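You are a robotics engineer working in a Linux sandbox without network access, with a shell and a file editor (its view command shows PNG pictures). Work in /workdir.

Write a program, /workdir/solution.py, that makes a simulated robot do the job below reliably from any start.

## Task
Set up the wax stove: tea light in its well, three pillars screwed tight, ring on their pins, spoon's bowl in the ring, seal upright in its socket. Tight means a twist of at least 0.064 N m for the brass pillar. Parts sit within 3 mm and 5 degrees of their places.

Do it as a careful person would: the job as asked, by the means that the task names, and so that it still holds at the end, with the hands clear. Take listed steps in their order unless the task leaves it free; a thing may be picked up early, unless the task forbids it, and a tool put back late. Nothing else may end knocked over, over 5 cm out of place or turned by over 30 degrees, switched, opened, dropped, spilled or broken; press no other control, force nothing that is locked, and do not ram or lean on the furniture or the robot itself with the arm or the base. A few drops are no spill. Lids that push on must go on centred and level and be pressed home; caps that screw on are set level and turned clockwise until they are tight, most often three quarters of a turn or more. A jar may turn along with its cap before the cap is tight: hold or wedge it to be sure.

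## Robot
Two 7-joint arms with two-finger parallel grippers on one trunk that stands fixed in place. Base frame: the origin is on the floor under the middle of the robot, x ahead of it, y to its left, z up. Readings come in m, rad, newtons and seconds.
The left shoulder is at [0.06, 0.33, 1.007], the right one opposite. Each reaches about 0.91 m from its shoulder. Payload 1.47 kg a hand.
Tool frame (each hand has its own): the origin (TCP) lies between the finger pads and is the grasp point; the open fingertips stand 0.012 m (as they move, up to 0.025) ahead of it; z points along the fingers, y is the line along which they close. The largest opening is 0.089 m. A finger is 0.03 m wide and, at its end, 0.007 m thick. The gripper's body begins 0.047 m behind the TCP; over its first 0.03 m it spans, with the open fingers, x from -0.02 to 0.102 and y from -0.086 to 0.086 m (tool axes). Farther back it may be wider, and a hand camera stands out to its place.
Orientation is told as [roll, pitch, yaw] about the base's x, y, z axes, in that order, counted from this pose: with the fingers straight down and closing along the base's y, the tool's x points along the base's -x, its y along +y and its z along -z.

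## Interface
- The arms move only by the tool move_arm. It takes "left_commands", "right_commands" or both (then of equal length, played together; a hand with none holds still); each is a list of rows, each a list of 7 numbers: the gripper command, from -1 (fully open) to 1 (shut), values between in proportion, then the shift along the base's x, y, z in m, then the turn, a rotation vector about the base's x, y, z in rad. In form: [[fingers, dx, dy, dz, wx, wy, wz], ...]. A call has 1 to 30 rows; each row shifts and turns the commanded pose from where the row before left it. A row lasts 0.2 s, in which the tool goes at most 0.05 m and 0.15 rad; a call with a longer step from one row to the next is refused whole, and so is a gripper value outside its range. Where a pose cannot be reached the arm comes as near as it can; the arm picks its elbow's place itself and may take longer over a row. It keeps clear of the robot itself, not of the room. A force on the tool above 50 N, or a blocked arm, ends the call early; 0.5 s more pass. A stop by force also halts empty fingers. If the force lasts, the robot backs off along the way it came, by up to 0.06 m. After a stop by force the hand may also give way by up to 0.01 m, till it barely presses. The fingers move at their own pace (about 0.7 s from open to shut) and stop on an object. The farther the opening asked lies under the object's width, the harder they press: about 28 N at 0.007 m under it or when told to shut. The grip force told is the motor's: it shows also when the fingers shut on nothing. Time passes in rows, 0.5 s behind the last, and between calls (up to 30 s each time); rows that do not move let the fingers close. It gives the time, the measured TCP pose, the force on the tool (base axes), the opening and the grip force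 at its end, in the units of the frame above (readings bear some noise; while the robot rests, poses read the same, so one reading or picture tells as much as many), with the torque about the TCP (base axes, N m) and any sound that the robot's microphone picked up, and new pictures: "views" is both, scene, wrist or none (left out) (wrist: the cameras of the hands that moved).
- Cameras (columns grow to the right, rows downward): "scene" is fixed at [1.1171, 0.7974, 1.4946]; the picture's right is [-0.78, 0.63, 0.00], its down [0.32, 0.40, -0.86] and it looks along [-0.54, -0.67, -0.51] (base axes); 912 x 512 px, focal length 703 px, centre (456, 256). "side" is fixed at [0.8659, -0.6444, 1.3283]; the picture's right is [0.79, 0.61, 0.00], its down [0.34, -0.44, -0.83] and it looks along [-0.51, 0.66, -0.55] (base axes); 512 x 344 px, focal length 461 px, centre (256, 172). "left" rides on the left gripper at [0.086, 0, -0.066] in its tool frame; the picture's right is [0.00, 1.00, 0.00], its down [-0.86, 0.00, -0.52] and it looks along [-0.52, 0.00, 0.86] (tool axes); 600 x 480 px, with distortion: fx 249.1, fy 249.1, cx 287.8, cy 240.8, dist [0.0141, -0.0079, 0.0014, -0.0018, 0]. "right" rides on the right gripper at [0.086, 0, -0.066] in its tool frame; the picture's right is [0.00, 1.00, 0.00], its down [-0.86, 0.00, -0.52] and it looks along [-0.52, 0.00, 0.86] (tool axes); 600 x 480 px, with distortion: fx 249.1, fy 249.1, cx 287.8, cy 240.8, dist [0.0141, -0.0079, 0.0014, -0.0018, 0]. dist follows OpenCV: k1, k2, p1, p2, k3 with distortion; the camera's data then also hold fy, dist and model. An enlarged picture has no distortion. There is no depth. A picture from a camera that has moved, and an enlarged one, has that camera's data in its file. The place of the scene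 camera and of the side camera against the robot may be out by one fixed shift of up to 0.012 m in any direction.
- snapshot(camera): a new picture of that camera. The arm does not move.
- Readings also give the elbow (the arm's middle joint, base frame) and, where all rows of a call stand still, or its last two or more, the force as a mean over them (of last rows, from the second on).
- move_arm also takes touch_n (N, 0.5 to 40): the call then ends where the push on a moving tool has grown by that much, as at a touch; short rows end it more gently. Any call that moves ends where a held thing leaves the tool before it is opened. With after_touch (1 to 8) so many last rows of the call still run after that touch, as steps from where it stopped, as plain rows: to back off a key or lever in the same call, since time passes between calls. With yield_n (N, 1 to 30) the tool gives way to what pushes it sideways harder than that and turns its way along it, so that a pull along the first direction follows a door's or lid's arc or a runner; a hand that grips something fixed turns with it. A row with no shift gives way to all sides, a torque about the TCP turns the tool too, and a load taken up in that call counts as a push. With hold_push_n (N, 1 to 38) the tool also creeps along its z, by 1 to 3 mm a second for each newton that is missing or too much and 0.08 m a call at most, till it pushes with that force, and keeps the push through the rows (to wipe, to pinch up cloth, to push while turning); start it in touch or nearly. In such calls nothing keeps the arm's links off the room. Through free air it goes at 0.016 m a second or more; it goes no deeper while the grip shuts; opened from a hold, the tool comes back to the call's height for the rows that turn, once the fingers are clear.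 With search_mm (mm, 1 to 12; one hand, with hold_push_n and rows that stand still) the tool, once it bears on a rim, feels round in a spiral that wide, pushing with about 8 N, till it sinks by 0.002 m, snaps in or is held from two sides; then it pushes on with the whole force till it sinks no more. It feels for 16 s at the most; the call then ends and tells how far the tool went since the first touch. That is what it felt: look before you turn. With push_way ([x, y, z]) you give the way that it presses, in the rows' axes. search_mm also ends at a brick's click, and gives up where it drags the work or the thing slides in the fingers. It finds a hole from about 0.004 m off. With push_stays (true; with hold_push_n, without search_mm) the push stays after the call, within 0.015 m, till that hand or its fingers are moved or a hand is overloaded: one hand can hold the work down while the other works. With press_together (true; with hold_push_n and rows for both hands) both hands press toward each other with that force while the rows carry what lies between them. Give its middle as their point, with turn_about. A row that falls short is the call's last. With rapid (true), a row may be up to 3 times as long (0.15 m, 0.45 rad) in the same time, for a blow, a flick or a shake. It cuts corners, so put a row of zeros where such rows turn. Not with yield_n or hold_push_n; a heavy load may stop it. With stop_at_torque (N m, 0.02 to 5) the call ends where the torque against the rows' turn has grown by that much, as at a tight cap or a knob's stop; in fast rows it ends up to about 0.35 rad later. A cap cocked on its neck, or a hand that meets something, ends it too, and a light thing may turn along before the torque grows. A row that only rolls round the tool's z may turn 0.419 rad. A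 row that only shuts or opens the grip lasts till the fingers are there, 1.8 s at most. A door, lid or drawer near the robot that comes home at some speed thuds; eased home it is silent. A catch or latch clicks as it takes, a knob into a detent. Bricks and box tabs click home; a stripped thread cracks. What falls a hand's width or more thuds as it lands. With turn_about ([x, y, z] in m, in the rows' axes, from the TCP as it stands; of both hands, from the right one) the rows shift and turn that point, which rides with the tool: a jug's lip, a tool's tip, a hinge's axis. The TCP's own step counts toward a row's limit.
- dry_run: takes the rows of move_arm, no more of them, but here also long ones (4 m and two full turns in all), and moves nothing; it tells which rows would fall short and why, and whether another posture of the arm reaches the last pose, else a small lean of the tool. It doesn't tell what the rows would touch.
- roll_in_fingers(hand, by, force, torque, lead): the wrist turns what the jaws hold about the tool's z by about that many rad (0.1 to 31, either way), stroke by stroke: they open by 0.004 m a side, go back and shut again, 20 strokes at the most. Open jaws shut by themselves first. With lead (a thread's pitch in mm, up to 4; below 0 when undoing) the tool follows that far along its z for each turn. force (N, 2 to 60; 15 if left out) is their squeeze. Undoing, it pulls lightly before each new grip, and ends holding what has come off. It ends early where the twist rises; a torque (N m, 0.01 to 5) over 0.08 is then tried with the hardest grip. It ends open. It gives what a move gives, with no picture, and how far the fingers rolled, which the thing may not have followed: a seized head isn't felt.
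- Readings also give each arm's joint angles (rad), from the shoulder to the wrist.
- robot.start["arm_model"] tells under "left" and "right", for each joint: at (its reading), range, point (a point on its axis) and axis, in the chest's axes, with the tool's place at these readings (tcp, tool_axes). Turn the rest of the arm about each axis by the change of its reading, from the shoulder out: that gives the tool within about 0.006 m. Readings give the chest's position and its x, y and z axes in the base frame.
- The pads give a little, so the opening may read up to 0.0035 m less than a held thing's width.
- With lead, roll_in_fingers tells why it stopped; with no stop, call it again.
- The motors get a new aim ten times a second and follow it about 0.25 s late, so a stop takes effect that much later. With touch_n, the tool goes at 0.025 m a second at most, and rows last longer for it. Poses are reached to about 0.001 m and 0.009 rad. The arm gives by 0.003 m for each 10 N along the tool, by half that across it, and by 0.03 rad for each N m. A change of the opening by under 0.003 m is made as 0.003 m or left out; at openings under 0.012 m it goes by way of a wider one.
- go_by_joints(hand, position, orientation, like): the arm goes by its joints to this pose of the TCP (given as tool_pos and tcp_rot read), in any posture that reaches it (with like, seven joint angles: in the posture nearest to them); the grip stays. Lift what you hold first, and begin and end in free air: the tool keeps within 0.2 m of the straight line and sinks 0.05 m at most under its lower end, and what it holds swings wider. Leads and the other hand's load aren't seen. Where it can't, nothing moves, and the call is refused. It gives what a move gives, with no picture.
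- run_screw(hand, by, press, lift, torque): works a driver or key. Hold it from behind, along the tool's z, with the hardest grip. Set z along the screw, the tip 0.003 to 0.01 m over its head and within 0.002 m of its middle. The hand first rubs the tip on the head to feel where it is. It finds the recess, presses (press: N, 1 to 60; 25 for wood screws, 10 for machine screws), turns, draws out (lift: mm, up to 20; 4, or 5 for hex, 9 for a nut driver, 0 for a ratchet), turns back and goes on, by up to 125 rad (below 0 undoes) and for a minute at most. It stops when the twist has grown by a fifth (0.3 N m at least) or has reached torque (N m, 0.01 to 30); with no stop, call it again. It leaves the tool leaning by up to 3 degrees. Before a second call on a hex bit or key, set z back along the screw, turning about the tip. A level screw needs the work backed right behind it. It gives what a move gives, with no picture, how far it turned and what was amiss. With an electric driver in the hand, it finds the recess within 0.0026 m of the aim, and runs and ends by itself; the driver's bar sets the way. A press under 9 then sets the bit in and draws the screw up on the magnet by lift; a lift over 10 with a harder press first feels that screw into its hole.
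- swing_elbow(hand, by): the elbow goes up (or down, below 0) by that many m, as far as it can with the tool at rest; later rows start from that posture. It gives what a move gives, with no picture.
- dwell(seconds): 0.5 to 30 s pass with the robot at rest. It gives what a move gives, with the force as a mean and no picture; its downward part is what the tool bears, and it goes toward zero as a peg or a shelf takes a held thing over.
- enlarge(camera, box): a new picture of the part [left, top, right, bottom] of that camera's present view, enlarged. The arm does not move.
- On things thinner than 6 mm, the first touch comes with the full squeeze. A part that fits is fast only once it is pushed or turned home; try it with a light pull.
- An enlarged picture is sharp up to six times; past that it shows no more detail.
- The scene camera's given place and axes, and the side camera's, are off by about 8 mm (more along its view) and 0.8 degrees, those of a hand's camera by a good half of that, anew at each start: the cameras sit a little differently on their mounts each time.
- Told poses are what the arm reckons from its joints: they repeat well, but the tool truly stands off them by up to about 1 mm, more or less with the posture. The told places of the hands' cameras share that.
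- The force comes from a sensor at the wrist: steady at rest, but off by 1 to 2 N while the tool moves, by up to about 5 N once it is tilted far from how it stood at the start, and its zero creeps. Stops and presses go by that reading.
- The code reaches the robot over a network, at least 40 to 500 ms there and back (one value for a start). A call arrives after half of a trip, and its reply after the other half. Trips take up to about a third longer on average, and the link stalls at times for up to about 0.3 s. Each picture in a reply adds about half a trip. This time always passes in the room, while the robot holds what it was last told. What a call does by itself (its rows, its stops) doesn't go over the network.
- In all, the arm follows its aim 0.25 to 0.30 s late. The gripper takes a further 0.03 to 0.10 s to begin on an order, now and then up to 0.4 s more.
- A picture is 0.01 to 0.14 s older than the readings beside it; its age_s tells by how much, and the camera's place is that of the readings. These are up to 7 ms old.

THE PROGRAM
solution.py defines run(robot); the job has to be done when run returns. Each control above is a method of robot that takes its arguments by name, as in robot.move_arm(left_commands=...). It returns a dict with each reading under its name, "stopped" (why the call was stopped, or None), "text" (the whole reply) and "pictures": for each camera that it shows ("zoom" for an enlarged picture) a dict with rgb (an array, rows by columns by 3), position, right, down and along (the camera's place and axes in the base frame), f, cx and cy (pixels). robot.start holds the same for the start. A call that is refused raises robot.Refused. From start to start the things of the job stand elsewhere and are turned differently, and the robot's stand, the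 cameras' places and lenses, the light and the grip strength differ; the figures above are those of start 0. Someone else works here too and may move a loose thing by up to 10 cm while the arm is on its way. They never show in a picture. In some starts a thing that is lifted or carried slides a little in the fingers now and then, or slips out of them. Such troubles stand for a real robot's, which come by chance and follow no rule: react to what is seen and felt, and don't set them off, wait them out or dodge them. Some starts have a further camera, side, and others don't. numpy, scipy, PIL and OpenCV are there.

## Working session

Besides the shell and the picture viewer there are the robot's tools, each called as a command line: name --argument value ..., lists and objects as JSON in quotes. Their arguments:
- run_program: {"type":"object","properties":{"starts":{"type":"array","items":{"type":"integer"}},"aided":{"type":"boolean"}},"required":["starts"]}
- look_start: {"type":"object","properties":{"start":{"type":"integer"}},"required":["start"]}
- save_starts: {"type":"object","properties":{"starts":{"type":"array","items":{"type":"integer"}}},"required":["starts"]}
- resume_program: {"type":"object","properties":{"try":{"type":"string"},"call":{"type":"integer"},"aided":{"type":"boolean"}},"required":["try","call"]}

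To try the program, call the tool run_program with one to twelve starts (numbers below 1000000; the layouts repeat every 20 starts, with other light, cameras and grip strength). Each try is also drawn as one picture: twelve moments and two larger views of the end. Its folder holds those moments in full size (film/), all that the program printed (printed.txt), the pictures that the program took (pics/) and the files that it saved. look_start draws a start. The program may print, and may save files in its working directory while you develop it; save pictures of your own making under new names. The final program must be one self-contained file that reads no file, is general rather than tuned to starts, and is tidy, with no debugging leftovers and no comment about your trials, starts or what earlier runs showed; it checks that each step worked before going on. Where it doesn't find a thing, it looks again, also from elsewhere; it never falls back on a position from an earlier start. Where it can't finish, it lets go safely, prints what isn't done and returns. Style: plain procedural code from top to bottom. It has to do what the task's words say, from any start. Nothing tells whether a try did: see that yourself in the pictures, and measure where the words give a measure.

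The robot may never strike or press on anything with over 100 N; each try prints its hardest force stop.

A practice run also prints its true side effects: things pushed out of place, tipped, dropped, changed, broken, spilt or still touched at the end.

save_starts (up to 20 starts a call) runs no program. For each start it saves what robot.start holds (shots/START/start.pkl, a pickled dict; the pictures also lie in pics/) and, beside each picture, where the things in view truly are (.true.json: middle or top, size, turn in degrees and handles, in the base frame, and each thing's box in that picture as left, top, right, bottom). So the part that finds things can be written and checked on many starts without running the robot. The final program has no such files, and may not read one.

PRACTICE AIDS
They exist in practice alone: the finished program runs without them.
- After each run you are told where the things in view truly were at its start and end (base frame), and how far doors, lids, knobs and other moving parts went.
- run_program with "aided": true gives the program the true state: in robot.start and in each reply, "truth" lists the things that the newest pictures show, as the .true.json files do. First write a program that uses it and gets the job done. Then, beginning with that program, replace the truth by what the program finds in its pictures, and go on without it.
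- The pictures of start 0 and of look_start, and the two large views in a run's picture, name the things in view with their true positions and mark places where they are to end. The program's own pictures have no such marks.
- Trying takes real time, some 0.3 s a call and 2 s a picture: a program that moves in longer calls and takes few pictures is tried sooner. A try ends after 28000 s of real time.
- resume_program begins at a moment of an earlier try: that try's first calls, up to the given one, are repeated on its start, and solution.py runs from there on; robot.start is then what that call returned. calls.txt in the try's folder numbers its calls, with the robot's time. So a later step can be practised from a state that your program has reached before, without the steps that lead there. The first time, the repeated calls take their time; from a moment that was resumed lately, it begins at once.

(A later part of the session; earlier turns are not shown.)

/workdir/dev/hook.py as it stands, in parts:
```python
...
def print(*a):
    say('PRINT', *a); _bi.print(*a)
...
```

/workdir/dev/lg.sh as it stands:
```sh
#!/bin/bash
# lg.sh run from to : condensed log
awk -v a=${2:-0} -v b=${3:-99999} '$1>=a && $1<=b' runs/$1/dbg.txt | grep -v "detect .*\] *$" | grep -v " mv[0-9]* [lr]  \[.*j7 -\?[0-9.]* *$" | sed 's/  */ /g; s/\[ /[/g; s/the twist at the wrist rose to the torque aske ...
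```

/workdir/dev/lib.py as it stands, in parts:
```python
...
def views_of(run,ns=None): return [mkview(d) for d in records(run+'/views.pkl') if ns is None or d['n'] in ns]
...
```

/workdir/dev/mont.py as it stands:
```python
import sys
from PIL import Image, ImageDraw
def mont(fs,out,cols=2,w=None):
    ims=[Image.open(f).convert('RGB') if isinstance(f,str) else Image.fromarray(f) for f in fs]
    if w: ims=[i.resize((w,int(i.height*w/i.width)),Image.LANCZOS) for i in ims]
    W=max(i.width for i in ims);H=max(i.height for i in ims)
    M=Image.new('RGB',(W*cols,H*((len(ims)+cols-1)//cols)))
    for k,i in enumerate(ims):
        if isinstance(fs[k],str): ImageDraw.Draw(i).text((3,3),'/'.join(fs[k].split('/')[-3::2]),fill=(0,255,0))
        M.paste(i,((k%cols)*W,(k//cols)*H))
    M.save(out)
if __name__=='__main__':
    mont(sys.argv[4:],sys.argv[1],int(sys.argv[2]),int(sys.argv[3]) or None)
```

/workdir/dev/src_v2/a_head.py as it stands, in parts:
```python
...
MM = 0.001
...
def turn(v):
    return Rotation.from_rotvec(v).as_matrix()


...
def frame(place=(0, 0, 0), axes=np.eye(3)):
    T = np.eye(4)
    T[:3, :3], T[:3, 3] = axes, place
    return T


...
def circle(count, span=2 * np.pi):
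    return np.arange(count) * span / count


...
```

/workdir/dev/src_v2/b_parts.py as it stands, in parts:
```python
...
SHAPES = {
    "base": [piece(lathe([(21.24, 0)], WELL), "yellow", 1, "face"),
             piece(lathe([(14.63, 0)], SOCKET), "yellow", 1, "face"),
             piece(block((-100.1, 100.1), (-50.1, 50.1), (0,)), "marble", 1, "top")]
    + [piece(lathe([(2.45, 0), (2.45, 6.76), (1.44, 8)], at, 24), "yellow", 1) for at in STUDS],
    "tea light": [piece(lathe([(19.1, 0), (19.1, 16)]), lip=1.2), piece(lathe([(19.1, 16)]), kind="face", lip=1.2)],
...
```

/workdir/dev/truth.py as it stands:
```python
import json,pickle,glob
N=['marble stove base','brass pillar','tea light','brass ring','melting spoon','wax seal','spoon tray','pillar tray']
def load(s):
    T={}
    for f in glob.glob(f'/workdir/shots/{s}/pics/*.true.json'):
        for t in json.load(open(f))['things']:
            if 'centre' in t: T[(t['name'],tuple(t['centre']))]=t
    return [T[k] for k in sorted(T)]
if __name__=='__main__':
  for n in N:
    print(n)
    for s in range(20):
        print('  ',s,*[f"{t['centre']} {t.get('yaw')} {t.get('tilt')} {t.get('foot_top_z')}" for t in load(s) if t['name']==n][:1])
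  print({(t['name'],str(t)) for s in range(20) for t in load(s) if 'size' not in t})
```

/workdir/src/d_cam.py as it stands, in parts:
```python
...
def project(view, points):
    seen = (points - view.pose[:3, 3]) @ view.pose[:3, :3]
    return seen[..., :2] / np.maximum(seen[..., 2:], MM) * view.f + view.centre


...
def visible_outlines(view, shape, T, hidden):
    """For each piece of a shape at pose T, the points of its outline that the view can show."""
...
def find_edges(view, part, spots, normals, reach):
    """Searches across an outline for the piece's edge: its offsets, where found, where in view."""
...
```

```bash
cd /workdir; for s in 64 41 42 43 45 47 48 49; do echo == $s; grep "TRUE\|PRINT\|search_mm" runs/011_start$s/dbg.txt | sed 's/  */ /g; s/\[ /[/g' | cut -c1-150 | head -40; done | cut -c1-150 | grep -v "stood up" | head -150
```

```text
== 64
 115.5 TRUE in hand tea light [8.3 -0.5 22. ] est [7.3 -0.2 22.8] tilt 0 z 0.883 call 67
 173.8 TRUE in hand pillar [-0.8 0.4 16. ] est [0.2 -0.1 16.4] tilt 0 z 0.902 call 103
 313.6 TRUE in hand pillar [0.3 0.6 16.7] est [0.2 0. 17.1] tilt 0 z 0.902 call 146
 449.5 TRUE in hand pillar [0.2 0.4 15.5] est [0.3 0.1 16.4] tilt 0 z 0.904 call 187
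 587.5 TRUE in hand ring [0.3 -0.7 13. ] est [-0.2 0. 14.1] tilt 0 z 0.879 call 231
 647.5 TRUE in hand spoon [45.8 -0.3 28.8] est [47.6 0.2 26. ] tilt 10 z 0.879 call 270
 675.8 TRUE in hand spoon [47.1 0.8 30. ] est [46.2 0. 31.1] tilt 1 z 0.855 call 291
 742.7 TRUE in hand seal [0.9 0.2 35.7] est [0.2 0.1 36.2] tilt 0 z 0.916 call 344
 778.7 PRINT The wax stove is set up.
== 41
 131.5 TRUE in hand tea light [8. 0.6 21.4] est [7.7 -0.2 21.6] tilt 0 z 0.882 call 68
 167.3 #79 mv3 l hold_push_n=5 search_mm=3 [585.6 -16.2 808.1] F [0.2, -3.7, 2.1] gap 38.1 j7 0.0 the left tool went since the first touch: [-0.0045, 
 204.0 #95 mv3 l hold_push_n=5 search_mm=4 [581.5 -15.1 808.2] F [-6.0, -6.5, 5.6] gap 38.1 j7 0.1 the left tool went since the first touch: [-0.005, 
 260.4 TRUE in hand pillar [0.5 0.2 16.8] est [0.3 -0.1 16.6] tilt 0 z 0.903 call 130
 409.3 TRUE in hand pillar [-0.3 -0.3 16.1] est [0. -0.1 16. ] tilt 0 z 0.902 call 170
 550.1 TRUE in hand pillar [-0. 0.1 15.6] est [-0.1 -0.1 15.8] tilt 0 z 0.904 call 209
 699.5 TRUE in hand ring [0.1 0.8 14.9] est [-0.2 -0. 14.4] tilt 0 z 0.878 call 255
 760.2 TRUE in hand spoon [22.3 -0.7 21.5] est [21.9 -0.3 22.1] tilt 15 z 0.893 call 290
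 819.6 TRUE in hand seal [0.7 0.6 36.6] est [0.3 -0. 35.5] tilt 0 z 0.915 call 326
 858.2 PRINT The wax stove is set up.
== 42
 119.5 TRUE in hand tea light [8.1 -0. 24.9] est [7.3 -0.3 24.9] tilt 0 z 0.884 call 69
 142.0 #80 mv3 l hold_push_n=5 search_mm=3 [417.2 136.7 809.6] F [-0.4, 0.2, 1.6] gap 38.0 j7 -1.6 row 3 (left hand): it sank and bears again, or is h
 198.4 TRUE in hand pillar [-0.5 -0.4 17.3] est [-0.3 -0. 16.8] tilt 0 z 0.903 call 115
 343.4 TRUE in hand pillar [0.5 0.7 16.3] est [-0.1 -0.1 16.4] tilt 0 z 0.904 call 158
 357.2 TRUE in hand pillar [0. -0.5 17.6] est [-0.8 -0. 23.3] tilt 9 z 0.909 call 170
 357.2 PRINT Setback: the pillar could not be brought over its place
 406.9 TRUE in hand pillar [0.9 -0.1 16.6] est [0.4 -0. 17. ] tilt 0 z 0.903 call 199
 528.7 PRINT Setback: no way was found to take the pillar
 550.6 PRINT Setback: no way was found to take the pillar
 574.4 PRINT Setback: no way was found to take the pillar
 596.9 PRINT Setback: no way was found to take the pillar
 618.4 PRINT Setback: no way was found to take the pillar
 668.7 TRUE in hand pillar [-4.4 0.1 34. ] est [-5.2 0.1 33.2] tilt 90 z 0.884 call 301
 706.7 TRUE in hand pillar [-0.4 -0.5 28.8] est [-7.5 0.1 28.9] tilt 153 z 0.807 call 316
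 706.7 #316 mv3 l hold_push_n=5 search_mm=3 [403.2 87.6 832.4] F [-1.3, 1.0, 4.4] gap 11.6 j7 -0.4 the left tool went since the first touch: [0.0025, 
 726.2 PRINT Setback: the pillar did not come tight
 886.7 PRINT Setback: the pillar is not where it was seen
1118.8 PRINT Stopped: the pillar is nowhere to be seen. Not done: pillar, ring, spoon, seal
== 43
 118.0 TRUE in hand tea light [7.8 -0.2 21.2] est [7.3 -0.3 20.9] tilt 0 z 0.883 call 67
 152.3 #78 mv3 l hold_push_n=5 search_mm=3 [566.2 147.2 807. ] F [2.5, -2.5, 1.3] gap 38.0 j7 -0.1 the left tool went since the first touch: [-0.0015,
 194.8 TRUE in hand pillar [0.1 -0.5 16. ] est [0.1 0. 16. ] tilt 0 z 0.903 call 105
 202.9 TRUE in hand pillar [0.1 0.9 17.6] est [0.5 0.1 15.9] tilt 2 z 0.824 call 109
 355.9 TRUE in hand pillar [0.7 -0.2 122.1] est [-0.2 0. 16.5] tilt 0 z 0.796 call 157
 355.9 PRINT Setback: the pillar left the fingers
 395.1 TRUE in hand pillar [0.5 -0.6 18.5] est [-0.1 0. 16.3] tilt 0 z 0.9 call 181
 407.7 TRUE in hand pillar [1.2 0.2 20.4] est [-0. 0.1 20. ] tilt 0 z 0.822 call 189
 417.9 #194 mv3 l hold_push_n=5 search_mm=3 [583.4 117.6 832.1] F [-1.4, 0.3, 0.8] gap 11.6 j7 0.1 row 3 (left hand): it sank and bears again, or is h
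 549.8 TRUE in hand pillar [0.4 0.3 16.1] est [0.2 0. 16.2] tilt 0 z 0.903 call 231
 564.7 PRINT Setback: the pillar could not be brought over its place
 615.1 TRUE in hand pillar [0.7 0.2 29.4] est [1.6 -0. 29.2] tilt 77 z 0.887 call 272
 619.8 TRUE in hand pillar [2.1 -0.3 30.6] est [1.6 -0. 29.2] tilt 4 z 0.902 call 273
 638.7 #285 mv3 l hold_push_n=5 search_mm=3 [586.9 191.2 829.6] F [1.7, -0.4, -0.1] gap 11.6 j7 -2.1 row 3 (left hand): it sank and bears again, or is
 779.4 TRUE in hand ring [0.2 0.4 14.2] est [0.4 -0. 13.5] tilt 0 z 0.878 call 325
 832.5 TRUE in hand spoon [21.2 0.1 19.4] est [21.6 -0.1 19.5] tilt 8 z 0.885 call 362
 889.5 TRUE in hand seal [-0.9 0.1 37.4] est [-0.5 0.1 36.5] tilt 0 z 0.915 call 400
 922.5 PRINT The wax stove is set up.
== 45
 127.6 TRUE in hand tea light [8. 0.2 22.3] est [7.6 -0.4 22.3] tilt 1 z 0.882 call 70
 188.4 TRUE in hand pillar [-0.3 0.2 17.6] est [0.5 0. 16.7] tilt 0 z 0.902 call 106
 335.2 TRUE in hand pillar [0.4 0.1 16.9] est [0. 0. 16.4] tilt 0 z 0.902 call 146
 473.6 TRUE in hand pillar [-0.1 0. 17.4] est [-0.5 0. 17.6] tilt 0 z 0.904 call 185
 615.0 TRUE in hand ring [-0.7 -0.1 13.5] est [-0.3 0. 12.8] tilt 0 z 0.878 call 225
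 682.7 TRUE in hand spoon [-5.2 -6.4 137. ] est [33.3 -0.2 36.4] tilt 10 z 0.772 call 268
 682.7 PRINT Setback: the spoon left the fingers
 724.0 TRUE in hand spoon [-49.8 -0.3 31.5] est [-49.1 -0.2 31.1] tilt 10 z 0.886 call 295
 746.3 TRUE in hand spoon [-50.7 0.3 28.2] est [-49.2 -0. 30.9] tilt 5 z 0.837 call 306
 789.9 TRUE in hand seal [0.4 0.5 37.3] est [-0. 0.2 36. ] tilt 0 z 0.916 call 346
 850.6 TRUE in hand seal [0.9 0.1 38.6] est [0.1 0.1 36.6] tilt 0 z 0.915 call 400
 910.2 TRUE in hand seal [0.8 0.4 37.3] est [0.3 0.1 36.1] tilt 0 z 0.916 call 454
 964.1 TRUE in hand seal [-0.1 -0.3 36.6] est [-0.3 0.2 35.5] tilt 0 z 0.916 call 504
1017.7 TRUE in hand seal [0.1 -0.5 37.1] est [-0.3 -0.2 36.8] tilt 0 z 0.917 call 552
1075.1 TRUE in hand seal [0.8 0.3 37.5] est [0.2 0.1 35.5] tilt 0 z 0.915 call 602
1127.1 TRUE in hand seal [0.9 0.5 37.3] est [0.2 -0. 35.7] tilt 0 z 0.915 call 650
1178.6 TRUE in hand seal [1. 0.2 37.4] est [0.5 0.1 35.4] tilt 0 z 0.915 call 698
1239.2 TRUE in hand seal [0.7 0.4 36.7] est [0. -0.1 35.6] tilt 1 z 0.916 call 752
1296.9 TRUE in hand seal [2.1 -0.6 128.7] est [-0.3 0. 36.3] tilt 0 z 0.823 call 806
1296.9 PRINT Setback: the seal left the fingers
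1296.9 PRINT Stopped: one step failed too often. Not done: seal
== 47
 123.1 TRUE in hand tea light [8.2 -0.3 26.3] est [8.1 -0. 25.4] tilt 0 z 0.882 call 67
 190.2 TRUE in hand pillar [-0.8 0.3 17.2] est [-0.3 0.1 16.1] tilt 0 z 0.904 call 109
 352.2 TRUE in hand pillar [0.3 -0.4 17.1] est [0.1 0. 16.3] tilt 0 z 0.903 call 160
 380.7 #175 mv3 l hold_push_n=5 search_mm=3 [633.5 8.7 829.7] F [-0.6, -0.1, 0.8] gap 11.7 j7 0.0 row 3 (left hand): it sank and bears again, or is he
 522.2 TRUE in hand pillar [-0.1 -0.4 18.2] est [-0.1 0. 17. ] tilt 0 z 0.902 call 213
 683.0 TRUE in hand ring [0.8 0.7 15.6] est [0.1 0. 14.4] tilt 0 z 0.878 call 264
 707.1 #275 mv3 r hold_push_n=5 search_mm=3 [606.7 19.6 850.5] F [1.6, 0.6, -0.5] gap 79.2 j7 -0.3 row 3 (right hand): it sank and bears again, or is 
 751.5 TRUE in hand spoon [22. -0.6 27.2] est [22.4 -1.8 26.1] tilt 15 z 0.883 call 303
 761.4 TRUE in hand spoon [22.8 -2.6 27.4] est [22. -1.1 26.5] tilt 2 z 0.885 call 307
 836.8 TRUE in hand seal [-1. -0.4 39.2] est [-0.3 0. 36.8] tilt 0 z 0.915 call 358
 868.0 PRINT The wax stove is set up.
== 48
 116.3 PRINT Setback: the tea light is not where it was seen
 158.9 TRUE in hand tea light [7.2 0.1 22.9] est [7.8 -0.2 23.1] tilt 0 z 0.882 call 89
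 234.3 TRUE in hand pillar [-0.1 -0.3 15.6] est [-0.2 0. 15.9] tilt 0 z 0.904 call 137
 269.4 #164 mv3 l hold_push_n=5 search_mm=3 [647.5 30.1 830.1] F [0.2, -0.2, 1.1] gap 11.6 j7 -0.1 row 3 (left hand): it sank and bears again, or is h
 318.6 PRINT Setback: the pillar did not go down into its place
 370.5 TRUE in hand pillar [-0.2 0.3 15.9] est [0.3 0. 15.8] tilt 0 z 0.903 call 232
 519.9 TRUE in hand pillar [0.4 0. 16.6] est [0. 0. 17.] tilt 0 z 0.903 call 272
 761.5 TRUE in hand pillar [-1.7 -0.3 30. ] est [-2.2 -0.5 30.2] tilt 90 z 0.881 call 350
 787.3 #362 mv3 l hold_push_n=5 search_mm=3 [702.1 53.6 830.1] F [1.8, 0.8, 1.3] gap 11.6 j7 1.1 row 3 (left hand): it sank and bears again, or is hel
 929.1 TRUE in hand ring [-0.2 0.3 14.1] est [-0.2 0. 13.8] tilt 0 z 0.878 call 402
 985.2 TRUE in hand spoon [61.3 -0.5 17.9] est [61.8 -0.6 17.9] tilt 11 z 0.884 call 439
1001.6 TRUE in hand spoon [61.8 -0.8 15.3] est [61.9 -0.5 18.2] tilt 3 z 0.84 call 450
1044.7 TRUE in hand seal [0.1 -0. 38.1] est [-0.1 0.1 36.7] tilt 0 z 0.915 call 478
1078.4 PRINT The wax stove is set up.
== 49
 114.5 TRUE in hand tea light [6.7 0.5 20.7] est [7.4 0.3 21.2] tilt 0 z 0.882 call 69
 180.0 TRUE in hand pillar [-0.7 -0.8 15.9] est [-0.3 -0. 15.8] tilt 0 z 0.903 call 115
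 309.6 TRUE in hand pillar [-0.4 0.5 15.6] est [-0.1 0. 16.1] tilt 0 z 0.903 call 154
 449.7 TRUE in hand pillar [0.1 -0.4 16.4] est [0.5 -0. 16.5] tilt 0 z 0.903 call 199
 587.9 TRUE in hand ring [2. 0.2 15.5] est [-0.1 -0. 14.1] tilt 0 z 0.876 call 241
 592.0 TRUE in hand ring [-0.5 0.1 15.8] est [-0.1 -0. 14.1] tilt 2 z 0.877 call 242
 642.5 TRUE in hand spoon [21.7 -1. 22.6] est [21.2 0.1 22.4] tilt 0 z 0.884 call 278
 647.5 TRUE in hand spoon [22.1 1.2 23. ] est [21.2 0.1 22.4] tilt 3 z 0.883 call 279
 693.8 TRUE in hand seal [-0.9 0.4 37.6] est [0.1 0. 35.7] tilt 0 z 0.914 call 314
 723.5 PRINT The wax stove is set up.
```

```bash
cd /workdir && dev/lg.sh 011_start42 340 392 220 | grep -v detect; echo;  dev/lg.sh 011_start43 545 590 220 | grep -v detect; echo; dev/lg.sh 011_start48 230 345 220 | grep -v "detect\|fit base"
```

```text
 343.4 TRUE in hand pillar [0.5 0.7 16.3] est [-0.1 -0.1 16.4] tilt 0 z 0.904 call 158
 347.8 load [161] [-0.3 -0.2 44.9] [0.5 0.2] yaw 70.8 -> [-12.4 -0.3 61. ] ax [13.9 0.3] yaw 71.4 q nan max nan slid 21.3 ERR [-5.5 2.9 -17.3] t0
 347.8 fit base [161] [458.7 137.8 782. ] [-0. 0.1] yaw 12.2 q 0.94 moved [-0.2 -0. -0. ] ERR [-0.3 -0.2 1. ] t0
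 351.8 load [165] [-12.4 -0.3 61. ] [13.9 0.3] yaw 71.4 -> [-7.7 -0.2 54.9] ax [10.8 0.2] yaw 71.1 q 0.41 max 0.57 slid 7.9 ERR [0. 0. -9.9] t14
 351.8 fit base [165] [458.9 138. 782. ] [-0. 0.1] yaw 12.2 q 0.99 moved [0.2 0.2 -0.1] ERR [-0.1 -0. 1. ] t0
 354.4 load [168] [-7.7 -0.2 54.9] [10.8 0.2] yaw 71.1 -> [-5.2 -0.2 51.5] ax [8.9 0.2] yaw 71.0 q 0.62 max 0.73 slid 4.4 ERR [-0.3 -0.4 -6.5] t11
 354.4 fit base [168] [458.7 138.1 782. ] [-0. 0.1] yaw 12.2 q 0.97 moved [-0.2 0.1 0.1] ERR [-0.3 0. 1. ] t0
 357.2 TRUE in hand pillar [0. -0.5 17.6] est [-0.8 -0. 23.3] tilt 9 z 0.909 call 170
 357.2 load [171] [-5.2 -0.2 51.5] [8.9 0.2] yaw 71.0 -> [1.5 -0.1 42.3] ax [3.4 0.2] yaw 70.8 q nan max nan slid 11.9 ERR [1.8 -1.9 4.2] t9
 357.2 fit base [171] [458.7 137.8 782.1] [-0. 0.1] yaw 12.2 q 0.97 moved [-0. -0.2 0. ] ERR [-0.3 -0.2 1.1] t0
 357.2 PRINT Setback: the pillar could not be brought over its place
 366.7 #173 mv23 l touch_n=3 [518. 352.1 821.9] F [-0.1, 0.3, -0.3] gap 11.6 row 21: TOUCH
 380.1 fit base [179, 182] [458.9 137.9 781.8] [-0. 0.1] yaw 12.2 q 0.93 moved [0.2 0.1 -0.3] ERR [-0.1 -0.1 0.8] t0
 380.1 fit tea light [179, 182] [416.8 128.9 776.6] [1.2 0.7] yaw -55.6 q 0.73 moved [-1. -0.2 -0.2] ERR [-1. -0. 0.6] t0
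 380.1 fit pillar [179, 182] [445.3 120.2 781.3] [0.1 0. ] yaw -97.7 q 0.95 moved [-0.1 0. -0.5] ERR [-0.6 0.2 -0.2] t0
 380.1 BRING pillar after call 182
 388.6 PLAN pillar left 0.7s cost 0.7 open 26 held [-0. -0. 45.] [0. 0.] yaw 9.9 seat [-42. 29. 0.] ax [0. 0.] yaw -50.0 lean 0.00 tw 3.38 st 0.375 lean 0.00 tw 3.11 st 0.323

 545.5 fit pillar [228] [552.6 438.5 767.1] [0. -0.] yaw -0.2 q 1.00 moved [-0.6 -0.2 -0.3] ERR [-1.4 -0.5 -0.4] t0
 545.5 fit pillar [217, 220, 225, 228] [553.2 438.7 767.5] [0. -0.] yaw -0.2 q 0.85 moved [0. -0.1 0.2] ERR [-0.8 -0.3 0. ] t0
 549.8 TRUE in hand pillar [0.4 0.3 16.1] est [0.2 0. 16.2] tilt 0 z 0.903 call 231
 553.4 load [234] [0.1 0.1 44.7] [0.1 -0.1] yaw 10.1 -> [3.9 0.2 44.5] ax [-4.7 -0.2] yaw 10.1 q nan max nan slid 3.8 ERR [1. -0.1 -0.1] t0
 553.4 fit base [234] [534.2 130.5 781.4] [-0. 0.] yaw -160.6 q 0.79 moved [0.1 0.1 0. ] ERR [0.2 0.5 0.4] t0
 556.6 load [237] [3.9 0.2 44.5] [-4.7 -0.2] yaw 10.1 -> [-1.2 0.2 45.7] ax [1.9 -0.1] yaw 10.1 q 0.73 max 0.73 slid 5.4 ERR [-0.4 -0.3 -0.5] t5
 556.6 fit base [237] [534. 130.4 781.4] [-0. 0.] yaw -160.6 q 0.67 moved [-0.2 -0.1 0.1] ERR [0. 0.4 0.4] t0
 560.3 load [240] [-1.2 0.2 45.7] [1.9 -0.1] yaw 10.1 -> [-11.1 0.2 58.9] ax [12.9 -0.1] yaw 10.4 q nan max nan slid 17.5 ERR [-4. 1.1 -15.1] t2
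 560.3 fit base [240] [533.7 130.4 781.6] [-0. 0.] yaw -160.6 q 0.95 moved [-0.3 -0. 0.1] ERR [-0.3 0.4 0.6] t0
 564.7 load [244] [-11.1 0.2 58.9] [12.9 -0.1] yaw 10.4 -> [-5.5 0.2 51.3] ax [9. -0.1] yaw 10.2 q 0.41 max 0.68 slid 9.8 ERR [-0. -0.5 -6.5] t13
 564.7 fit base [244] [533.8 130.1 781.6] [-0. 0.] yaw -160.6 q 0.91 moved [0.1 -0.2 -0. ] ERR [-0.2 0.1 0.6] t0
 564.7 PRINT Setback: the pillar could not be brought over its place
 573.5 #246 mv23 l touch_n=3 [550.7 438.5 820.6] F [0.2, 0.2, 1.2] gap 11.6 row 23: TOUCH
 585.7 fit base [252, 255] [534.2 130.2 781.6] [-0. 0.] yaw -160.6 q 0.96 moved [0.4 0.1 0. ] ERR [0.2 0.2 0.6] t0
 585.7 fit tea light [252, 255] [573.8 143.4 776.7] [-0.5 2.8] yaw 0.9 q 0.71 moved [0. -0.8 0.1] ERR [-0.3 -1.3 0.7] t0
 585.7 fit pillar [252, 255] [545.3 149.5 781.4] [-0.1 0.1] yaw 49.0 q 0.96 moved [0. -0. -0.2] ERR [-0.7 -0.5 -0.1] t0
 585.7 fit pillar [252, 255] [583.6 117. 781.3] [-0.2 -0. ] yaw 49.3 q 0.93 moved [0.2 0.2 -0.3] ERR [-0.5 -0. -0.2] t0
 585.7 BRING pillar after call 255

 234.3 TRUE in hand pillar [-0.1 -0.3 15.6] est [-0.2 0. 15.9] tilt 0 z 0.904 call 137
 237.9 load [140] [-0.2 0.1 44.4] [0.1 -0.1] yaw -79.9 -> [-10. 0.2 57.2] ax [11.5 -0.2] yaw -80.2 q nan max nan slid 17.1 ERR [-4. 2.5 -13.5] t1
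 242.2 load [144] [-10. 0.2 57.2] [11.5 -0.2] yaw -80.2 -> [-5.8 0.3 51.5] ax [8.2 -0.3] yaw -80.1 q 0.58 max 0.74 slid 7.4 ERR [-0.4 0.3 -7.6] t12
 245.4 load [147] [-5.8 0.3 51.5] [8.2 -0.3] yaw -80.1 -> [1.3 0.1 42.3] ax [2.4 -0.1] yaw -79.9 q nan max nan slid 12.1 ERR [2. -0.9 3. ] t10
 248.7 load [150] [1.3 0.1 42.3] [2.4 -0.1] yaw -79.9 -> [1.3 0.1 42.2] ax [2.3 -0.1] yaw -79.9 q 1.00 max 1.00 slid 0.1 ERR [2.1 -1.3 2.3] t4
 252.9 #151 mv8 l touch_n=3 [645.8 31.6 841.4] F [0.0, -0.2, -0.5] gap 11.6 
 254.1 load [153] [1.3 0.1 42.2] [2.3 -0.1] yaw -79.9 -> [1.3 0. 42.2] ax [2.3 -0.1] yaw -79.9 q 0.91 max 0.91 slid 0.1 ERR [1.5 -0.9 2.7] t3
 255.6 #154 mv1 l touch_n=3 [646.8 30.4 837.5] F [0.0, -0.1, -0.5] gap 11.6 
 265.0 #162 mv8 l touch_n=3 [646. 31.4 835.5] F [0.0, -0.1, 0.2] gap 11.6 row 4: TOUCH
 269.4 #164 mv3 l hold_push_n=5 search_mm=3 [647.5 30.1 830.1] F [0.2, -0.2, 1.1] gap 11.6 row 3: it sank and bears again, or is held from two sides; the commanded pose is now the measured the left tool went since the fi
 271.8 #166 mv2 l touch_n=3 [645.4 31.5 830.1] F [-6.2, 3.2, 1.6] gap 11.6 row 2: TOUCH
 274.0 load [169] [1.3 0. 42.2] [2.3 -0.1] yaw -79.9 -> [3.5 0.2 43.4] ax [-1.1 -0.2] yaw -79.9 q nan max nan slid 2.6 ERR [2.5 -1.5 1.6] t2
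 278.7 load [173] [3.5 0.2 43.4] [-1.1 -0.2] yaw -79.9 -> [5.4 0.3 43. ] ax [-3.1 -0.2] yaw -79.9 q nan max nan slid 2.0 ERR [3.6 -2. 1.6] t3
 282.9 #174 mv7 l touch_n=3 [647.6 32. 842.1] F [-0.3, -0.3, -0.7] gap 11.6 
 284.1 load [176] [5.4 0.3 43. ] [-3.1 -0.2] yaw -79.9 -> [-12.4 0.4 59.1] ax [19.5 -0.2] yaw -80.5 q nan max nan slid 24.1 ERR [-2.8 2.2 -16.5] t4
 286.6 #177 mv3 l touch_n=3 [642.4 34.5 855.6] F [0.1, 0.3, -0.7] gap 11.6 
 290.2 #179 mv8 l touch_n=3 [642.7 34.5 841.2] F [0.3, 0.2, -0.4] gap 11.6 
 291.4 load [181] [-12.4 0.4 59.1] [19.5 -0.2] yaw -80.5 -> [-11.9 0.5 58.9] ax [19.1 -0.3] yaw -80.5 q 0.50 max 0.52 slid 0.5 ERR [2.2 -1.1 -15.6] t19
 293.6 #182 mv2 l touch_n=3 [642.5 34.7 859.2] F [0.3, 0.3, -0.7] gap 11.6 
 294.8 load [184] [-11.9 0.5 58.9] [19.1 -0.3] yaw -80.5 -> [-11.4 0.5 59. ] ax [18.6 -0.3] yaw -80.5 q 0.50 max 0.54 slid 1.1 ERR [2.9 -1.9 -16. ] t18
 296.7 #185 mv1 l touch_n=3 [642. 34.9 854.6] F [0.0, 0.6, -0.7] gap 11.6 
 306.9 #193 mv8 l touch_n=3 [642.2 34.5 840. ] F [0.3, 0.2, -0.6] gap 11.6 
 308.1 load [195] [-11.4 0.5 59. ] [18.6 -0.3] yaw -80.5 -> [-20.1 0.8 69.6] ax [23.9 -0.4] yaw -80.9 q nan max nan slid 13.4 ERR [0.8 -1. -28.7] t18
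 310.7 #196 mv4 l touch_n=3 [640.8 36.2 870.8] F [0.4, 0.2, -0.6] gap 11.6 
 312.0 load [198] [-20.1 0.8 69.6] [23.9 -0.4] yaw -80.9 -> [-19.7 0.9 69. ] ax [23.8 -0.5] yaw -80.9 q 0.42 max 0.44 slid 0.7 ERR [2.9 -1.5 -28.4] t23
 313.8 #199 mv1 l touch_n=3 [640.8 36.2 866.1] F [0.4, 0.3, -0.6] gap 11.6 
 317.4 #201 mv8 l touch_n=3 [641.3 35.7 851.6] F [0.6, 0.3, -0.5] gap 11.6 
 318.6 load [203] [-19.7 0.9 69. ] [23.8 -0.5] yaw -80.9 -> [-19.9 1. 69.2] ax [23.9 -0.6] yaw -80.9 q 0.46 max 0.46 slid 0.5 ERR [3.3 -1.9 -27.7] t23
 318.6 PRINT Setback: the pillar did not go down into its place
 328.8 #206 mv23 l touch_n=3 [595.4 219.3 834. ] F [0.4, 0.4, -0.2] gap 11.6 
 342.2 fit tea light [212, 215] [675.1 14.1 779.1] [-1.7 2.2] yaw -34.0 q 0.64 moved [-0.1 -0.6 0.2] ERR [-0.2 -0.6 0.1] t1
 342.2 BRING pillar after call 215
```

```bash
cd /workdir && cat > /tmp/a.py <<'E'
exec(open('dev/lib.py').read())
from PIL import Image
run='runs/011_start42'
V=views_of(run,[161,171])+views_of('runs/011_start48',[150,153])
held=frame([0,0,.045],turn(np.pi*X))
ims=[]
for v in V:
    im=v.rgb.copy()
    for part,spots,normals in visible_outlines(v,SHAPES['pillar'],v.wrist@held,[]):
        off,found,shown=find_edges(v,part,spots,normals,1.5*MM)
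        for p,fo,sh in zip(project(v,spots),found,shown):
            cv2.circle(im,tuple(int(x) for x in p.clip(-99,999)),1,(0,255,0) if fo else (255,0,0) if sh else (0,0,255),-1)
    ims.append(im)
Image.fromarray(np.vstack([np.hstack(ims[:2]),np.hstack(ims[2:4])])).save('/tmp/o.png')
E
python3 /tmp/a.py
```

```text
(no output)
```

View /tmp/o.png

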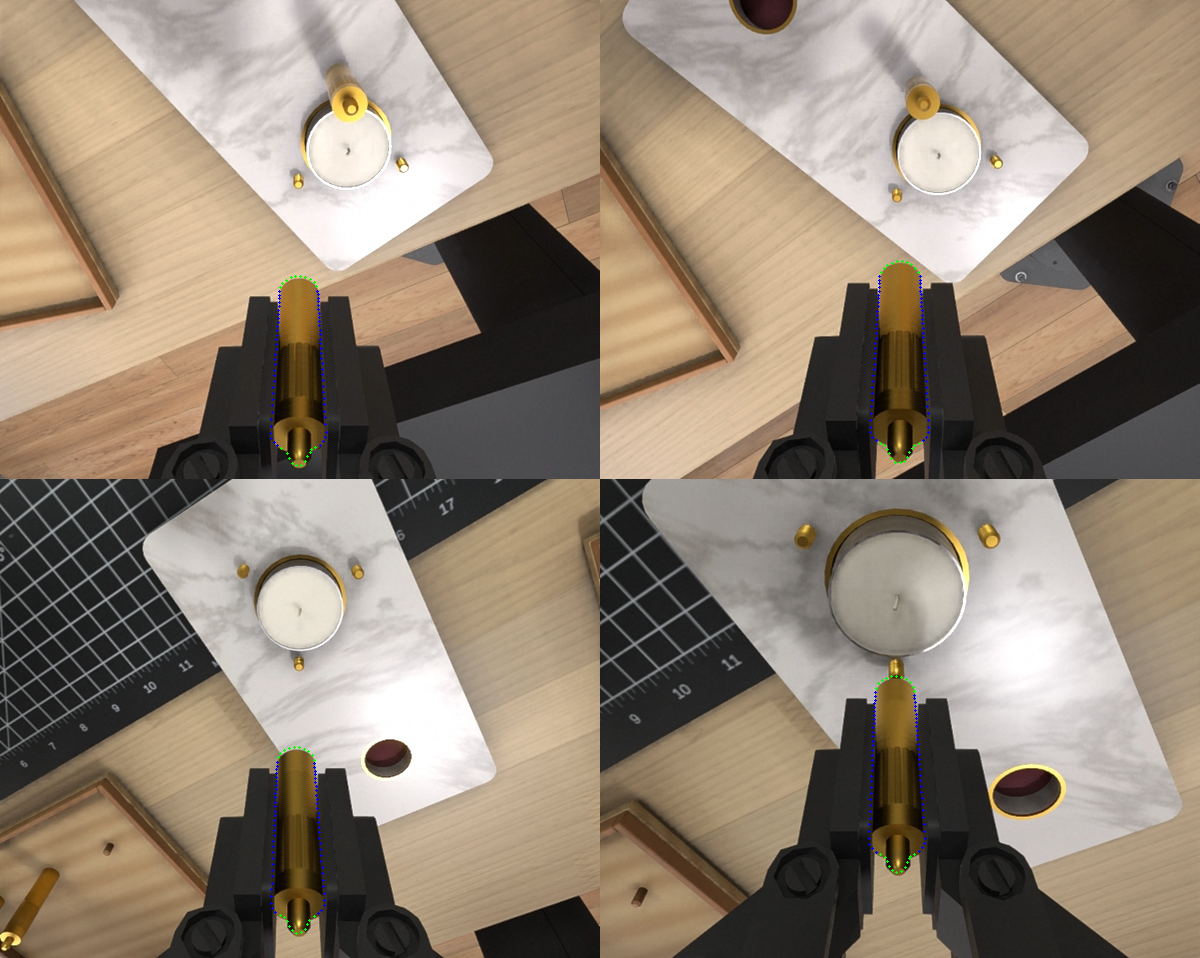

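```bash
cd /workdir && dev/lg.sh 011_start42 515 730 200 | grep -v "fit base\|fit tea\|fit pillar .*q 0.9" | cut -c1-200 | grep -v "BRING" | head -40; echo; dev/lg.sh 011_start45 765 855 230 | grep  "PLAN\|dry" | head -12;  echo; dev/lg.sh 011_start41 100 240 200 | grep -v "detect"
```

```text
 528.7 detect pillar [225, 228] 1.1s [0.77 0.38 0.32 0.72 0.5 0.28 0.17 0.23 0.12] [539.1 354.8 774. ] [0.2 -88.6] yaw 88.5 ERR [0.2 0.3 -0.7] t90
 528.7 PRINT Setback: no way was found to take the pillar
 550.6 detect pillar [237, 240] 1.1s [0.59 0.73 0.57 0.5 0.31 0.28 0.38 0.58 0.34] [538.5 354.9 773. ] [0.3 -88.4] yaw -92.0 ERR [-0.4 0.4 -0.2] t90
 550.6 PRINT Setback: no way was found to take the pillar
 574.4 detect pillar [249, 252] 1.0s [0.6 0.65 0.54 0.28 0.32 0.52 0.19 0.41 0.29] [538.8 354.5 773.1] [-0.3 -89.7] yaw -116.7 ERR [-0.3 -0. -0.8] t90
 574.4 PRINT Setback: no way was found to take the pillar
 596.9 detect pillar [261, 264] 1.1s [0.69 0.33 0.44 0.36 0.7 0.24 0.15 0.19 0.32] [539. 354.8 773.4] [0.1 -89.6] yaw 78.4 ERR [0.1 0.3 -0.8] t90
 596.9 PRINT Setback: no way was found to take the pillar
 618.4 detect pillar [273, 276] 1.0s [0.47 0.62 0.63 0.42 0.37 0.33 0.36 0.44 0.37] [539. 354.8 773.3] [-0.3 -89.4] yaw -105.7 ERR [-0.2 0.3 -0.4] t90
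 618.4 PRINT Setback: no way was found to take the pillar
 642.0 detect pillar [285, 288] 1.0s [0.64 0.64 0.35 0.3 0.18 0.42 0.42 0.33 0.19] [538.5 299.9 771.3] [0.3 87.3] yaw 97.1 ERR [-0.4 2.4 -1.4] t90
 642.0 PLAN pillar left 0.8s cost 5.0 open 17 held [9. 0. 56.5] [-30. -0.] yaw 179.6 seat [-67.1 -14.5 0. ] ax [0. 0.] yaw 100.0 lean 1.00 tw 1.52 st 0.466 lean 0.52 tw 2.57 st 0.466
 656.7 fit pillar [293] [538.9 298.2 767.1] [0.7 83.9] yaw 91.4 q 0.67 moved [0.4 -1.7 -4.2] ERR [0.2 0.5 -3.9] t90
 656.7 fit pillar [285, 288, 293] [538.8 300.3 771.5] [0.7 85.7] yaw 98.7 q 0.61 moved [0.4 0.4 0.2] ERR [0.2 2.7 -0.4] t90
 661.7 #294 mv10 l touch_n=3 [538.6 352.3 795.1] F [-0.5, -0.1, 0.3] gap 16.7 
 664.8 fit pillar [298] [538.8 299. 769.3] [0.1 86.3] yaw 105.1 q 0.60 moved [-0.1 -1.2 -2.2] ERR [-0.2 1.5 -2.9] t90
 664.8 fit pillar [285, 288, 293, 298] [538.7 299.2 770.4] [0.8 84.6] yaw 84.7 q 0.62 moved [-0.1 -1. -1.1] ERR [0.1 1.6 -0.9] t90
 668.7 TRUE in hand pillar [-4.4 0.1 34. ] est [-5.2 0.1 33.2] tilt 90 z 0.884 call 301
 674.2 load [305] [7.8 0.4 58.6] [-27.2 -0.6] yaw -179.6 -> [5.4 0.5 54.3] ax [-27. -0.7] yaw -179.6 q 0.72 max 0.92 slid 5.0 ERR [-0.2 0.5 6.1] t175
 677.4 load [308] [5.4 0.5 54.3] [-27. -0.7] yaw -179.6 -> [4.8 0.4 55. ] ax [-25.5 -0.7] yaw -179.6 q 0.92 max 0.96 slid 1.0 ERR [-0.2 1. 5.1] t175
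 682.2 #309 mv8 l touch_n=3 [400.4 90. 849.8] F [-0.5, -0.4, -0.1] gap 12.0 
 683.4 load [311] [4.8 0.4 55. ] [-25.5 -0.7] yaw -179.6 -> [5.2 0.4 54.4] ax [-26.5 -0.7] yaw -179.6 q 0.74 max 0.74 slid 0.3 ERR [0. 1. 6.3] t173
 685.6 #312 mv1 l touch_n=3 [400.2 90. 844.9] F [-0.4, -0.1, -0.1] gap 12.0 
 688.3 #314 mv8 l touch_n=3 [400.4 89.4 840.2] F [-0.2, -0.3, 1.0] gap 12.0 row 5: TOUCH
 706.7 TRUE in hand pillar [-0.4 -0.5 28.8] est [-7.5 0.1 28.9] tilt 153 z 0.807 call 316
 706.7 #316 mv3 l hold_push_n=5 search_mm=3 [403.2 87.6 832.4] F [-1.3, 1.0, 4.4] gap 11.6 the left tool went since the first touch: [0.0025, -0.0015, -0.0074]
 710.9 #319 mv3 l [403.8 86.6 902.9] F [-0.5, 0.2, 0.3] gap 21.7 heard: thud, thud
 719.4 #324 mv8 l touch_n=3 [395.8 109.1 828.6] F [-0.4, -0.4, 0.0] gap 25.6 
 723.0 #326 roll_in_fingers l by=22 force=15 torque=0.085 lead=0.8 [395.8 109.1 829. ] F [-0.6, -0.3, 0.0] gap 0.0 the jaws are shut, and hold nothing fingers rolled: 0.0 strokes: 0
 725.1 #327 roll_in_fingers l by=22 force=15 torque=0.085 lead=0.8 [395.8 109.1 829. ] F [-0.5, -0.4, -0.1] gap 0.0 the jaws are shut, and hold nothing fingers rolled: 0.0 strokes: 0
 726.2 PRINT Setback: the pillar did not come tight

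 769.6 #324 dry right hand would fall short: row 7, 8 (row 7: joint 1 at its end (1 is at the shoulder); short by 0.016 m and 0.035 rad; another posture of the arm reaches the last pose)
 769.6 #325 dry right hand would fall short: row 6, 7 (row 6: joint 1 at its end (1 is at the shoulder); short by 0.016 m and 0.017 rad; another posture of the arm reaches the last pose)
 769.6 #326 dry right hand would fall short: row 7, 8 (row 7: joint 1 at its end (1 is at the shoulder); short by 0.016 m and 0.017 rad; another posture of the arm reaches the last pose)
 769.6 #327 dry right hand would fall short: row 7, 8 (row 7: joint 1 at its end (1 is at the shoulder); short by 0.016 m and 0.035 rad; another posture of the arm reaches the last pose)
 769.6 #328 dry right hand would fall short: row 6, 7 (row 6: joint 1 at its end (1 is at the shoulder); short by 0.016 m and 0.0 rad; another posture of the arm reaches the last pose)
 769.6 #329 dry right hand would fall short: row 7, 8 (row 7: joint 1 at its end (1 is at the shoulder); short by 0.016 m and 0.035 rad; another posture of the arm reaches the last pose)
 769.6 #330 dry right hand would fall short: row 6, 7 (row 6: joint 1 at its end (1 is at the shoulder); short by 0.016 m and 0.0 rad; another posture of the arm reaches the last pose)
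 769.6 #331 dry right hand would fall short: row 7, 8 (row 7: joint 1 at its end (1 is at the shoulder); short by 0.016 m and 0.052 rad; another posture of the arm reaches the last pose)
 769.6 #332 dry right hand would fall short: row 6, 7 (row 6: joint 1 at its end (1 is at the shoulder); short by 0.016 m and 0.017 rad; another posture of the arm reaches the last pose)
 769.6 #333 dry right hand would fall short: row 7, 8 (row 7: joint 1 at its end (1 is at the shoulder); short by 0.016 m and 0.052 rad; another posture of the arm reaches the last pose)
 769.6 #334 dry right hand would fall short: row 6, 7 (row 6: joint 1 at its end (1 is at the shoulder); short by 0.016 m and 0.017 rad; another posture of the arm reaches the last pose)
 769.6 #335 dry right hand would fall short: row 8, 9 (row 8: joint 1 at its end (1 is at the shoulder); short by 0.015 m and 0.07 rad; another posture of the arm reaches the last pose)

 107.3 PLAN tea light left 2.0s cost 0.6 open 52 held [7. 0. 31.1] [-0. -0.] yaw 0.2 seat [-42. 0. -5.] ax [0. 0.] yaw 30.0 lean 0.07 tw 3.43 st 0.405 lean 0.00 tw 3.43 st 0.561
 119.2 fit tea light [62] [540.5 189.9 758.8] [0.3 0.1] yaw -0.1 q 0.86 moved [-0.5 0.9 1.3] ERR [-0.5 -0.1 -1.2] t0
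 119.2 fit tea light [54, 57, 62] [540.3 189.7 758.2] [0.2 0.6] yaw -0.6 q 0.70 moved [-0.7 0.8 0.7] ERR [-0.7 -0.2 -1.8] t0
 124.7 #63 mv11 l touch_n=3 [532.3 191.5 788.9] F [-0.2, -0.1, 0.1] gap 51.8 
 125.9 fit tea light [65] [540.7 189.7 759.6] [-0.1 -0. ] yaw -0.5 q 0.80 moved [0.4 -0.1 1.4] ERR [-0.3 -0.3 -0.4] t0
 125.9 fit tea light [54, 57, 62, 65] [540.9 189.7 759.7] [0. 0.4] yaw -0.3 q 0.72 moved [0.6 -0. 1.5] ERR [-0.1 -0.2 -0.3] t0
 131.5 TRUE in hand tea light [8. 0.6 21.4] est [7.7 -0.2 21.6] tilt 0 z 0.882 call 68
 135.3 load [71] [7.4 -0.7 29.5] [2.3 3.2] yaw 0.3 -> [7.1 -0.5 29.4] ax [2.7 3.2] yaw 0.3 q 0.90 max 0.93 slid 0.4 ERR [-0.4 -0. 0.4] t0
 135.3 fit base [71] [626.9 -49.6 781.7] [-0. 0.] yaw -46.6 q 0.95 moved [-0.1 -0.1 0.1] ERR [-0.1 0.3 0.7] t0
 141.4 #72 mv9 l touch_n=3 [590.7 -15. 819.3] F [-0.2, -0.2, -0.2] gap 38.1 
 142.8 load [74] [7.1 -0.5 29.4] [2.7 3.2] yaw 0.3 -> [7.2 -0.5 29.4] ax [2.5 3.2] yaw 0.3 q 0.87 max 0.89 slid 0.3 ERR [-0.5 0.2 -0.3] t0
 142.8 fit base [74] [627. -49.8 781.7] [-0. 0.] yaw -46.6 q 0.95 moved [0.2 -0.2 0.1] ERR [0. 0.2 0.7] t0
 145.4 #75 mv1 l touch_n=3 [590. -16.1 815.1] F [-0.2, -0.1, -0.1] gap 38.1 
 148.6 #77 mv8 l touch_n=3 [590.2 -16. 809. ] F [-0.2, 0.0, -0.1] gap 38.1 row 6: TOUCH
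 167.3 #79 mv3 l hold_push_n=5 search_mm=3 [585.6 -16.2 808.1] F [0.2, -3.7, 2.1] gap 38.1 the left tool went since the first touch: [-0.0045, -0.0004, 0.0002]
 170.0 #81 mv2 l touch_n=3 [585.4 -16.8 809.7] F [-0.1, -0.6, 1.1] gap 38.1 row 2: TOUCH
 172.3 load [84] [7.2 -0.5 29.4] [2.5 3.2] yaw 0.3 -> [7.2 -0.5 29.5] ax [2.7 3.1] yaw 0.3 q 0.89 max 0.90 slid 0.4 ERR [0.1 -0.1 0.2] t0
 172.3 fit base [84] [623.9 -50.4 781.7] [-0. 0.] yaw -45.5 q 0.94 moved [-3.2 -0.5 0. ] ERR [-0.1 -0.4 0.7] t0
 175.1 #85 mv1 l touch_n=3 [585.6 -17.5 815.1] F [-0.3, -0.2, -0.2] gap 38.1 
 185.1 #93 mv8 l touch_n=3 [586.4 -17.3 809.2] F [-0.6, 0.1, 0.0] gap 38.1 row 5: TOUCH
 204.0 #95 mv3 l hold_push_n=5 search_mm=4 [581.5 -15.1 808.2] F [-6.0, -6.5, 5.6] gap 38.1 the left tool went since the first touch: [-0.005, 0.0023, 0.0004]
 206.6 #97 mv2 l touch_n=3 [581.4 -15.4 808.2] F [-0.2, 0.2, 0.2] gap 38.1 row 2: TOUCH
 208.9 load [100] [7.2 -0.5 29.5] [2.7 3.1] yaw 0.3 -> [7.6 -0.5 29.5] ax [0.8 2.9] yaw 0.3 q 0.84 max 0.87 slid 0.6 ERR [-0.4 0.5 -0. ] t3
 208.9 fit base [100] [620.4 -48.6 781.7] [-0. 0.] yaw -45.0 q 0.96 moved [-3.4 1.8 -0. ] ERR [0.4 0.4 0.7] t0
 211.8 #101 mv1 l touch_n=3 [583.6 -15.5 815.2] F [-0.2, -0.2, -0.1] gap 38.1 
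 215.3 #103 mv8 l touch_n=3 [583.5 -15.5 807.4] F [-0.3, 0.0, 0.7] gap 38.1 row 7: TOUCH
 229.1 fit base [110, 113] [619.9 -48.7 781.9] [-0. 0.] yaw -45.0 q 0.99 moved [-0.5 -0.2 0.2] ERR [-0.1 0.3 0.9] t0
 229.1 fit tea light [110, 113] [589.8 -19.4 776.1] [1.5 2.1] yaw -15.5 q 0.76 moved [-0.4 -0.4 -0.8] ERR [-1. -0.1 0.1] t0
 229.1 BRING pillar after call 113
 238.1 PLAN pillar left 1.9s cost 0.3 open 26 held [0. 0. 45.] [-0. -0.] yaw -90.1 seat [-16.9 -14.5 0. ] ax [0. 0.] yaw 100.0 lean 0.00 tw 1.89 st 0.586 lean 0.00 tw 3.14 st 0.585
```

```bash
cd /workdir && dev/lg.sh 011_start45 680 960 230 | grep  "PLAN\|PRINT" | head -12; grep -c dry runs/011_*/dbg.txt; head -c 1500 runs/011_start45/calls.txt; grep -n "right" runs/011_start45/calls.txt | sed -n '100,102p' | cut -c1-600; python3 - <<'E'
import pickle
s=pickle.load(open('/workdir/shots/5/start.pkl','rb'))
for h in ('left','right'):
    m=s['arm_model'][h]; print(h,m['range'],m['at'])
E
```

```text
 682.7 PRINT Setback: the spoon left the fingers
 703.9 PLAN spoon right 0.3s cost 9.4 open 26 held [-91.4 0. 33.1] [-4.7 -0.4] yaw -0.0 seat [-42. 0. 57.5] ax [0. 0.] yaw 160.2 lean 0.25 tw 4.64 st 0.396 lean 0.09 tw 1.42 st 0.513
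 769.6 PLAN seal right 0.4s cost 0.1 open 38 held [0. 0. 77.9] [-0. -0.] yaw -10.1 seat [82. -30. 0.] ax [0. 0.] yaw 50.0 lean 0.00 tw 3.29 st 0.470 lean 0.00 tw 3.19 st 0.593
 814.8 PRINT Setback: the seal was stood up on the way, to be taken anew
 834.3 PLAN seal right 0.5s cost 0.1 open 38 held [0. 0. 77.9] [-0. -0.] yaw 30.2 seat [82. -30. 0.] ax [0. 0.] yaw 10.0 lean 0.00 tw 3.10 st 0.592 lean 0.00 tw 3.19 st 0.593
 872.0 PRINT Setback: the seal was stood up on the way, to be taken anew
 892.0 PLAN seal right 0.9s cost 0.1 open 38 held [-0. 0. 77.9] [0. -0.] yaw 30.1 seat [82. -30. 0.] ax [0. 0.] yaw 10.0 lean 0.00 tw 3.10 st 0.592 lean 0.00 tw 3.19 st 0.593
 925.1 PRINT Setback: the seal was stood up on the way, to be taken anew
 942.4 PLAN seal right 0.9s cost 0.1 open 38 held [-0. -0. 77.9] [0. 0.] yaw 29.7 seat [82. -30. 0.] ax [0. 0.] yaw 10.0 lean 0.00 tw 3.10 st 0.592 lean 0.00 tw 3.19 st 0.594
runs/011_start41/dbg.txt:0
runs/011_start42/dbg.txt:0
runs/011_start43/dbg.txt:0
runs/011_start45/dbg.txt:122
runs/011_start47/dbg.txt:0
runs/011_start48/dbg.txt:0
runs/011_start49/dbg.txt:0
runs/011_start64/dbg.txt:0
1 6.8 s move_arm
2 7.9 s move_arm
3 10.1 s move_arm
4 11.3 s dwell
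5 11.6 s enlarge
6 14.5 s move_arm
7 15.7 s dwell
8 16.0 s enlarge
9 20.9 s move_arm
10 22.1 s dwell
11 22.4 s enlarge
12 24.1 s move_arm
13 25.4 s dwell
14 25.6 s enlarge
15 28.4 s move_arm
16 29.6 s dwell
17 29.8 s enlarge
18 33.2 s move_arm
19 34.5 s dwell
20 34.7 s enlarge
21 36.5 s move_arm
22 37.8 s dwell
23 38.0 s enlarge
24 40.1 s move_arm
25 41.4 s dwell
26 41.6 s enlarge
27 45.1 s move_arm
28 46.3 s dwell
29 46.5 s enlarge
30 55.1 s move_arm
31 59.1 s move_arm
32 60.3 s dwell
33 60.5 s enlarge
34 62.5 s move_arm
35 63.7 s dwell
36 63.9 s enlarge
37 66.6 s move_arm
38 67.9 s dwell
39 68.1 s enlarge
40 71.5 s move_arm
41 72.7 s dwell
42 73.0 s enlarge
43 74.9 s move_arm
44 76.1 s dwell
45 76.3 s enlarge
46 79.4 s move_arm
47 80.6 s dwell
48 80.9 s enlarge
49 84.4 s move_arm
50 85.7 s dwell
51 85.9 s enlarge
52 94.8 s move_arm
53 96.0 s dwell
54 96.3 s enlarge
55 99.8 s move_arm
56 101.0 s dwell
57 101.2 s enlarge
58 107.8 s dry_run
59 110.1 s move_arm
60 111.5 s move_arm
61 112.7 s dwell
62 112.9 s enlarge
63 118.9 s move_arm
64 120.1 s dwell
65 121.1 s move_arm
66 122.4 s dwell
67 122.6 s enlarge
68 124.8 s move_arm
69 126.0 s dwell
70 127.6 s move_arm
71 130.2 s move_arm
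72 131.4 s dwell
73 131.7 s enlarge
74 137.2 s move_arm
75 138.4 s dwell
76 138.7 s enlarge
77 141.1 s move_arm
78 142.3 s dwell
79 144.3 s move_arm
80 145.5 s dwell
81 146.7 s move_arm
82 148.3 s move_arm
83 149.7 s move_arm
84 152.left [[-3.05433, 3.05433], [-2.02458, 2.05949], [-3.05433, 3.05433], [-0.05236, 3.15905], [-3.05433, 3.05433], [-1.65806, 3.10669], [-3.05433, 3.05433]] [0.89466, -0.27, -0.43197, 2.1471, -0.11833, 1.24302, -2.62672]
right [[-3.05433, 3.05433], [-2.02458, 2.05949], [-3.05433, 3.05433], [-0.05236, 3.15905], [-3.05433, 3.05433], [-1.65806, 3.10669], [-3.05433, 3.05433]] [1.14249, -0.44733, -0.66706, 2.20034, -0.28013, 1.31039, -2.5426]
```

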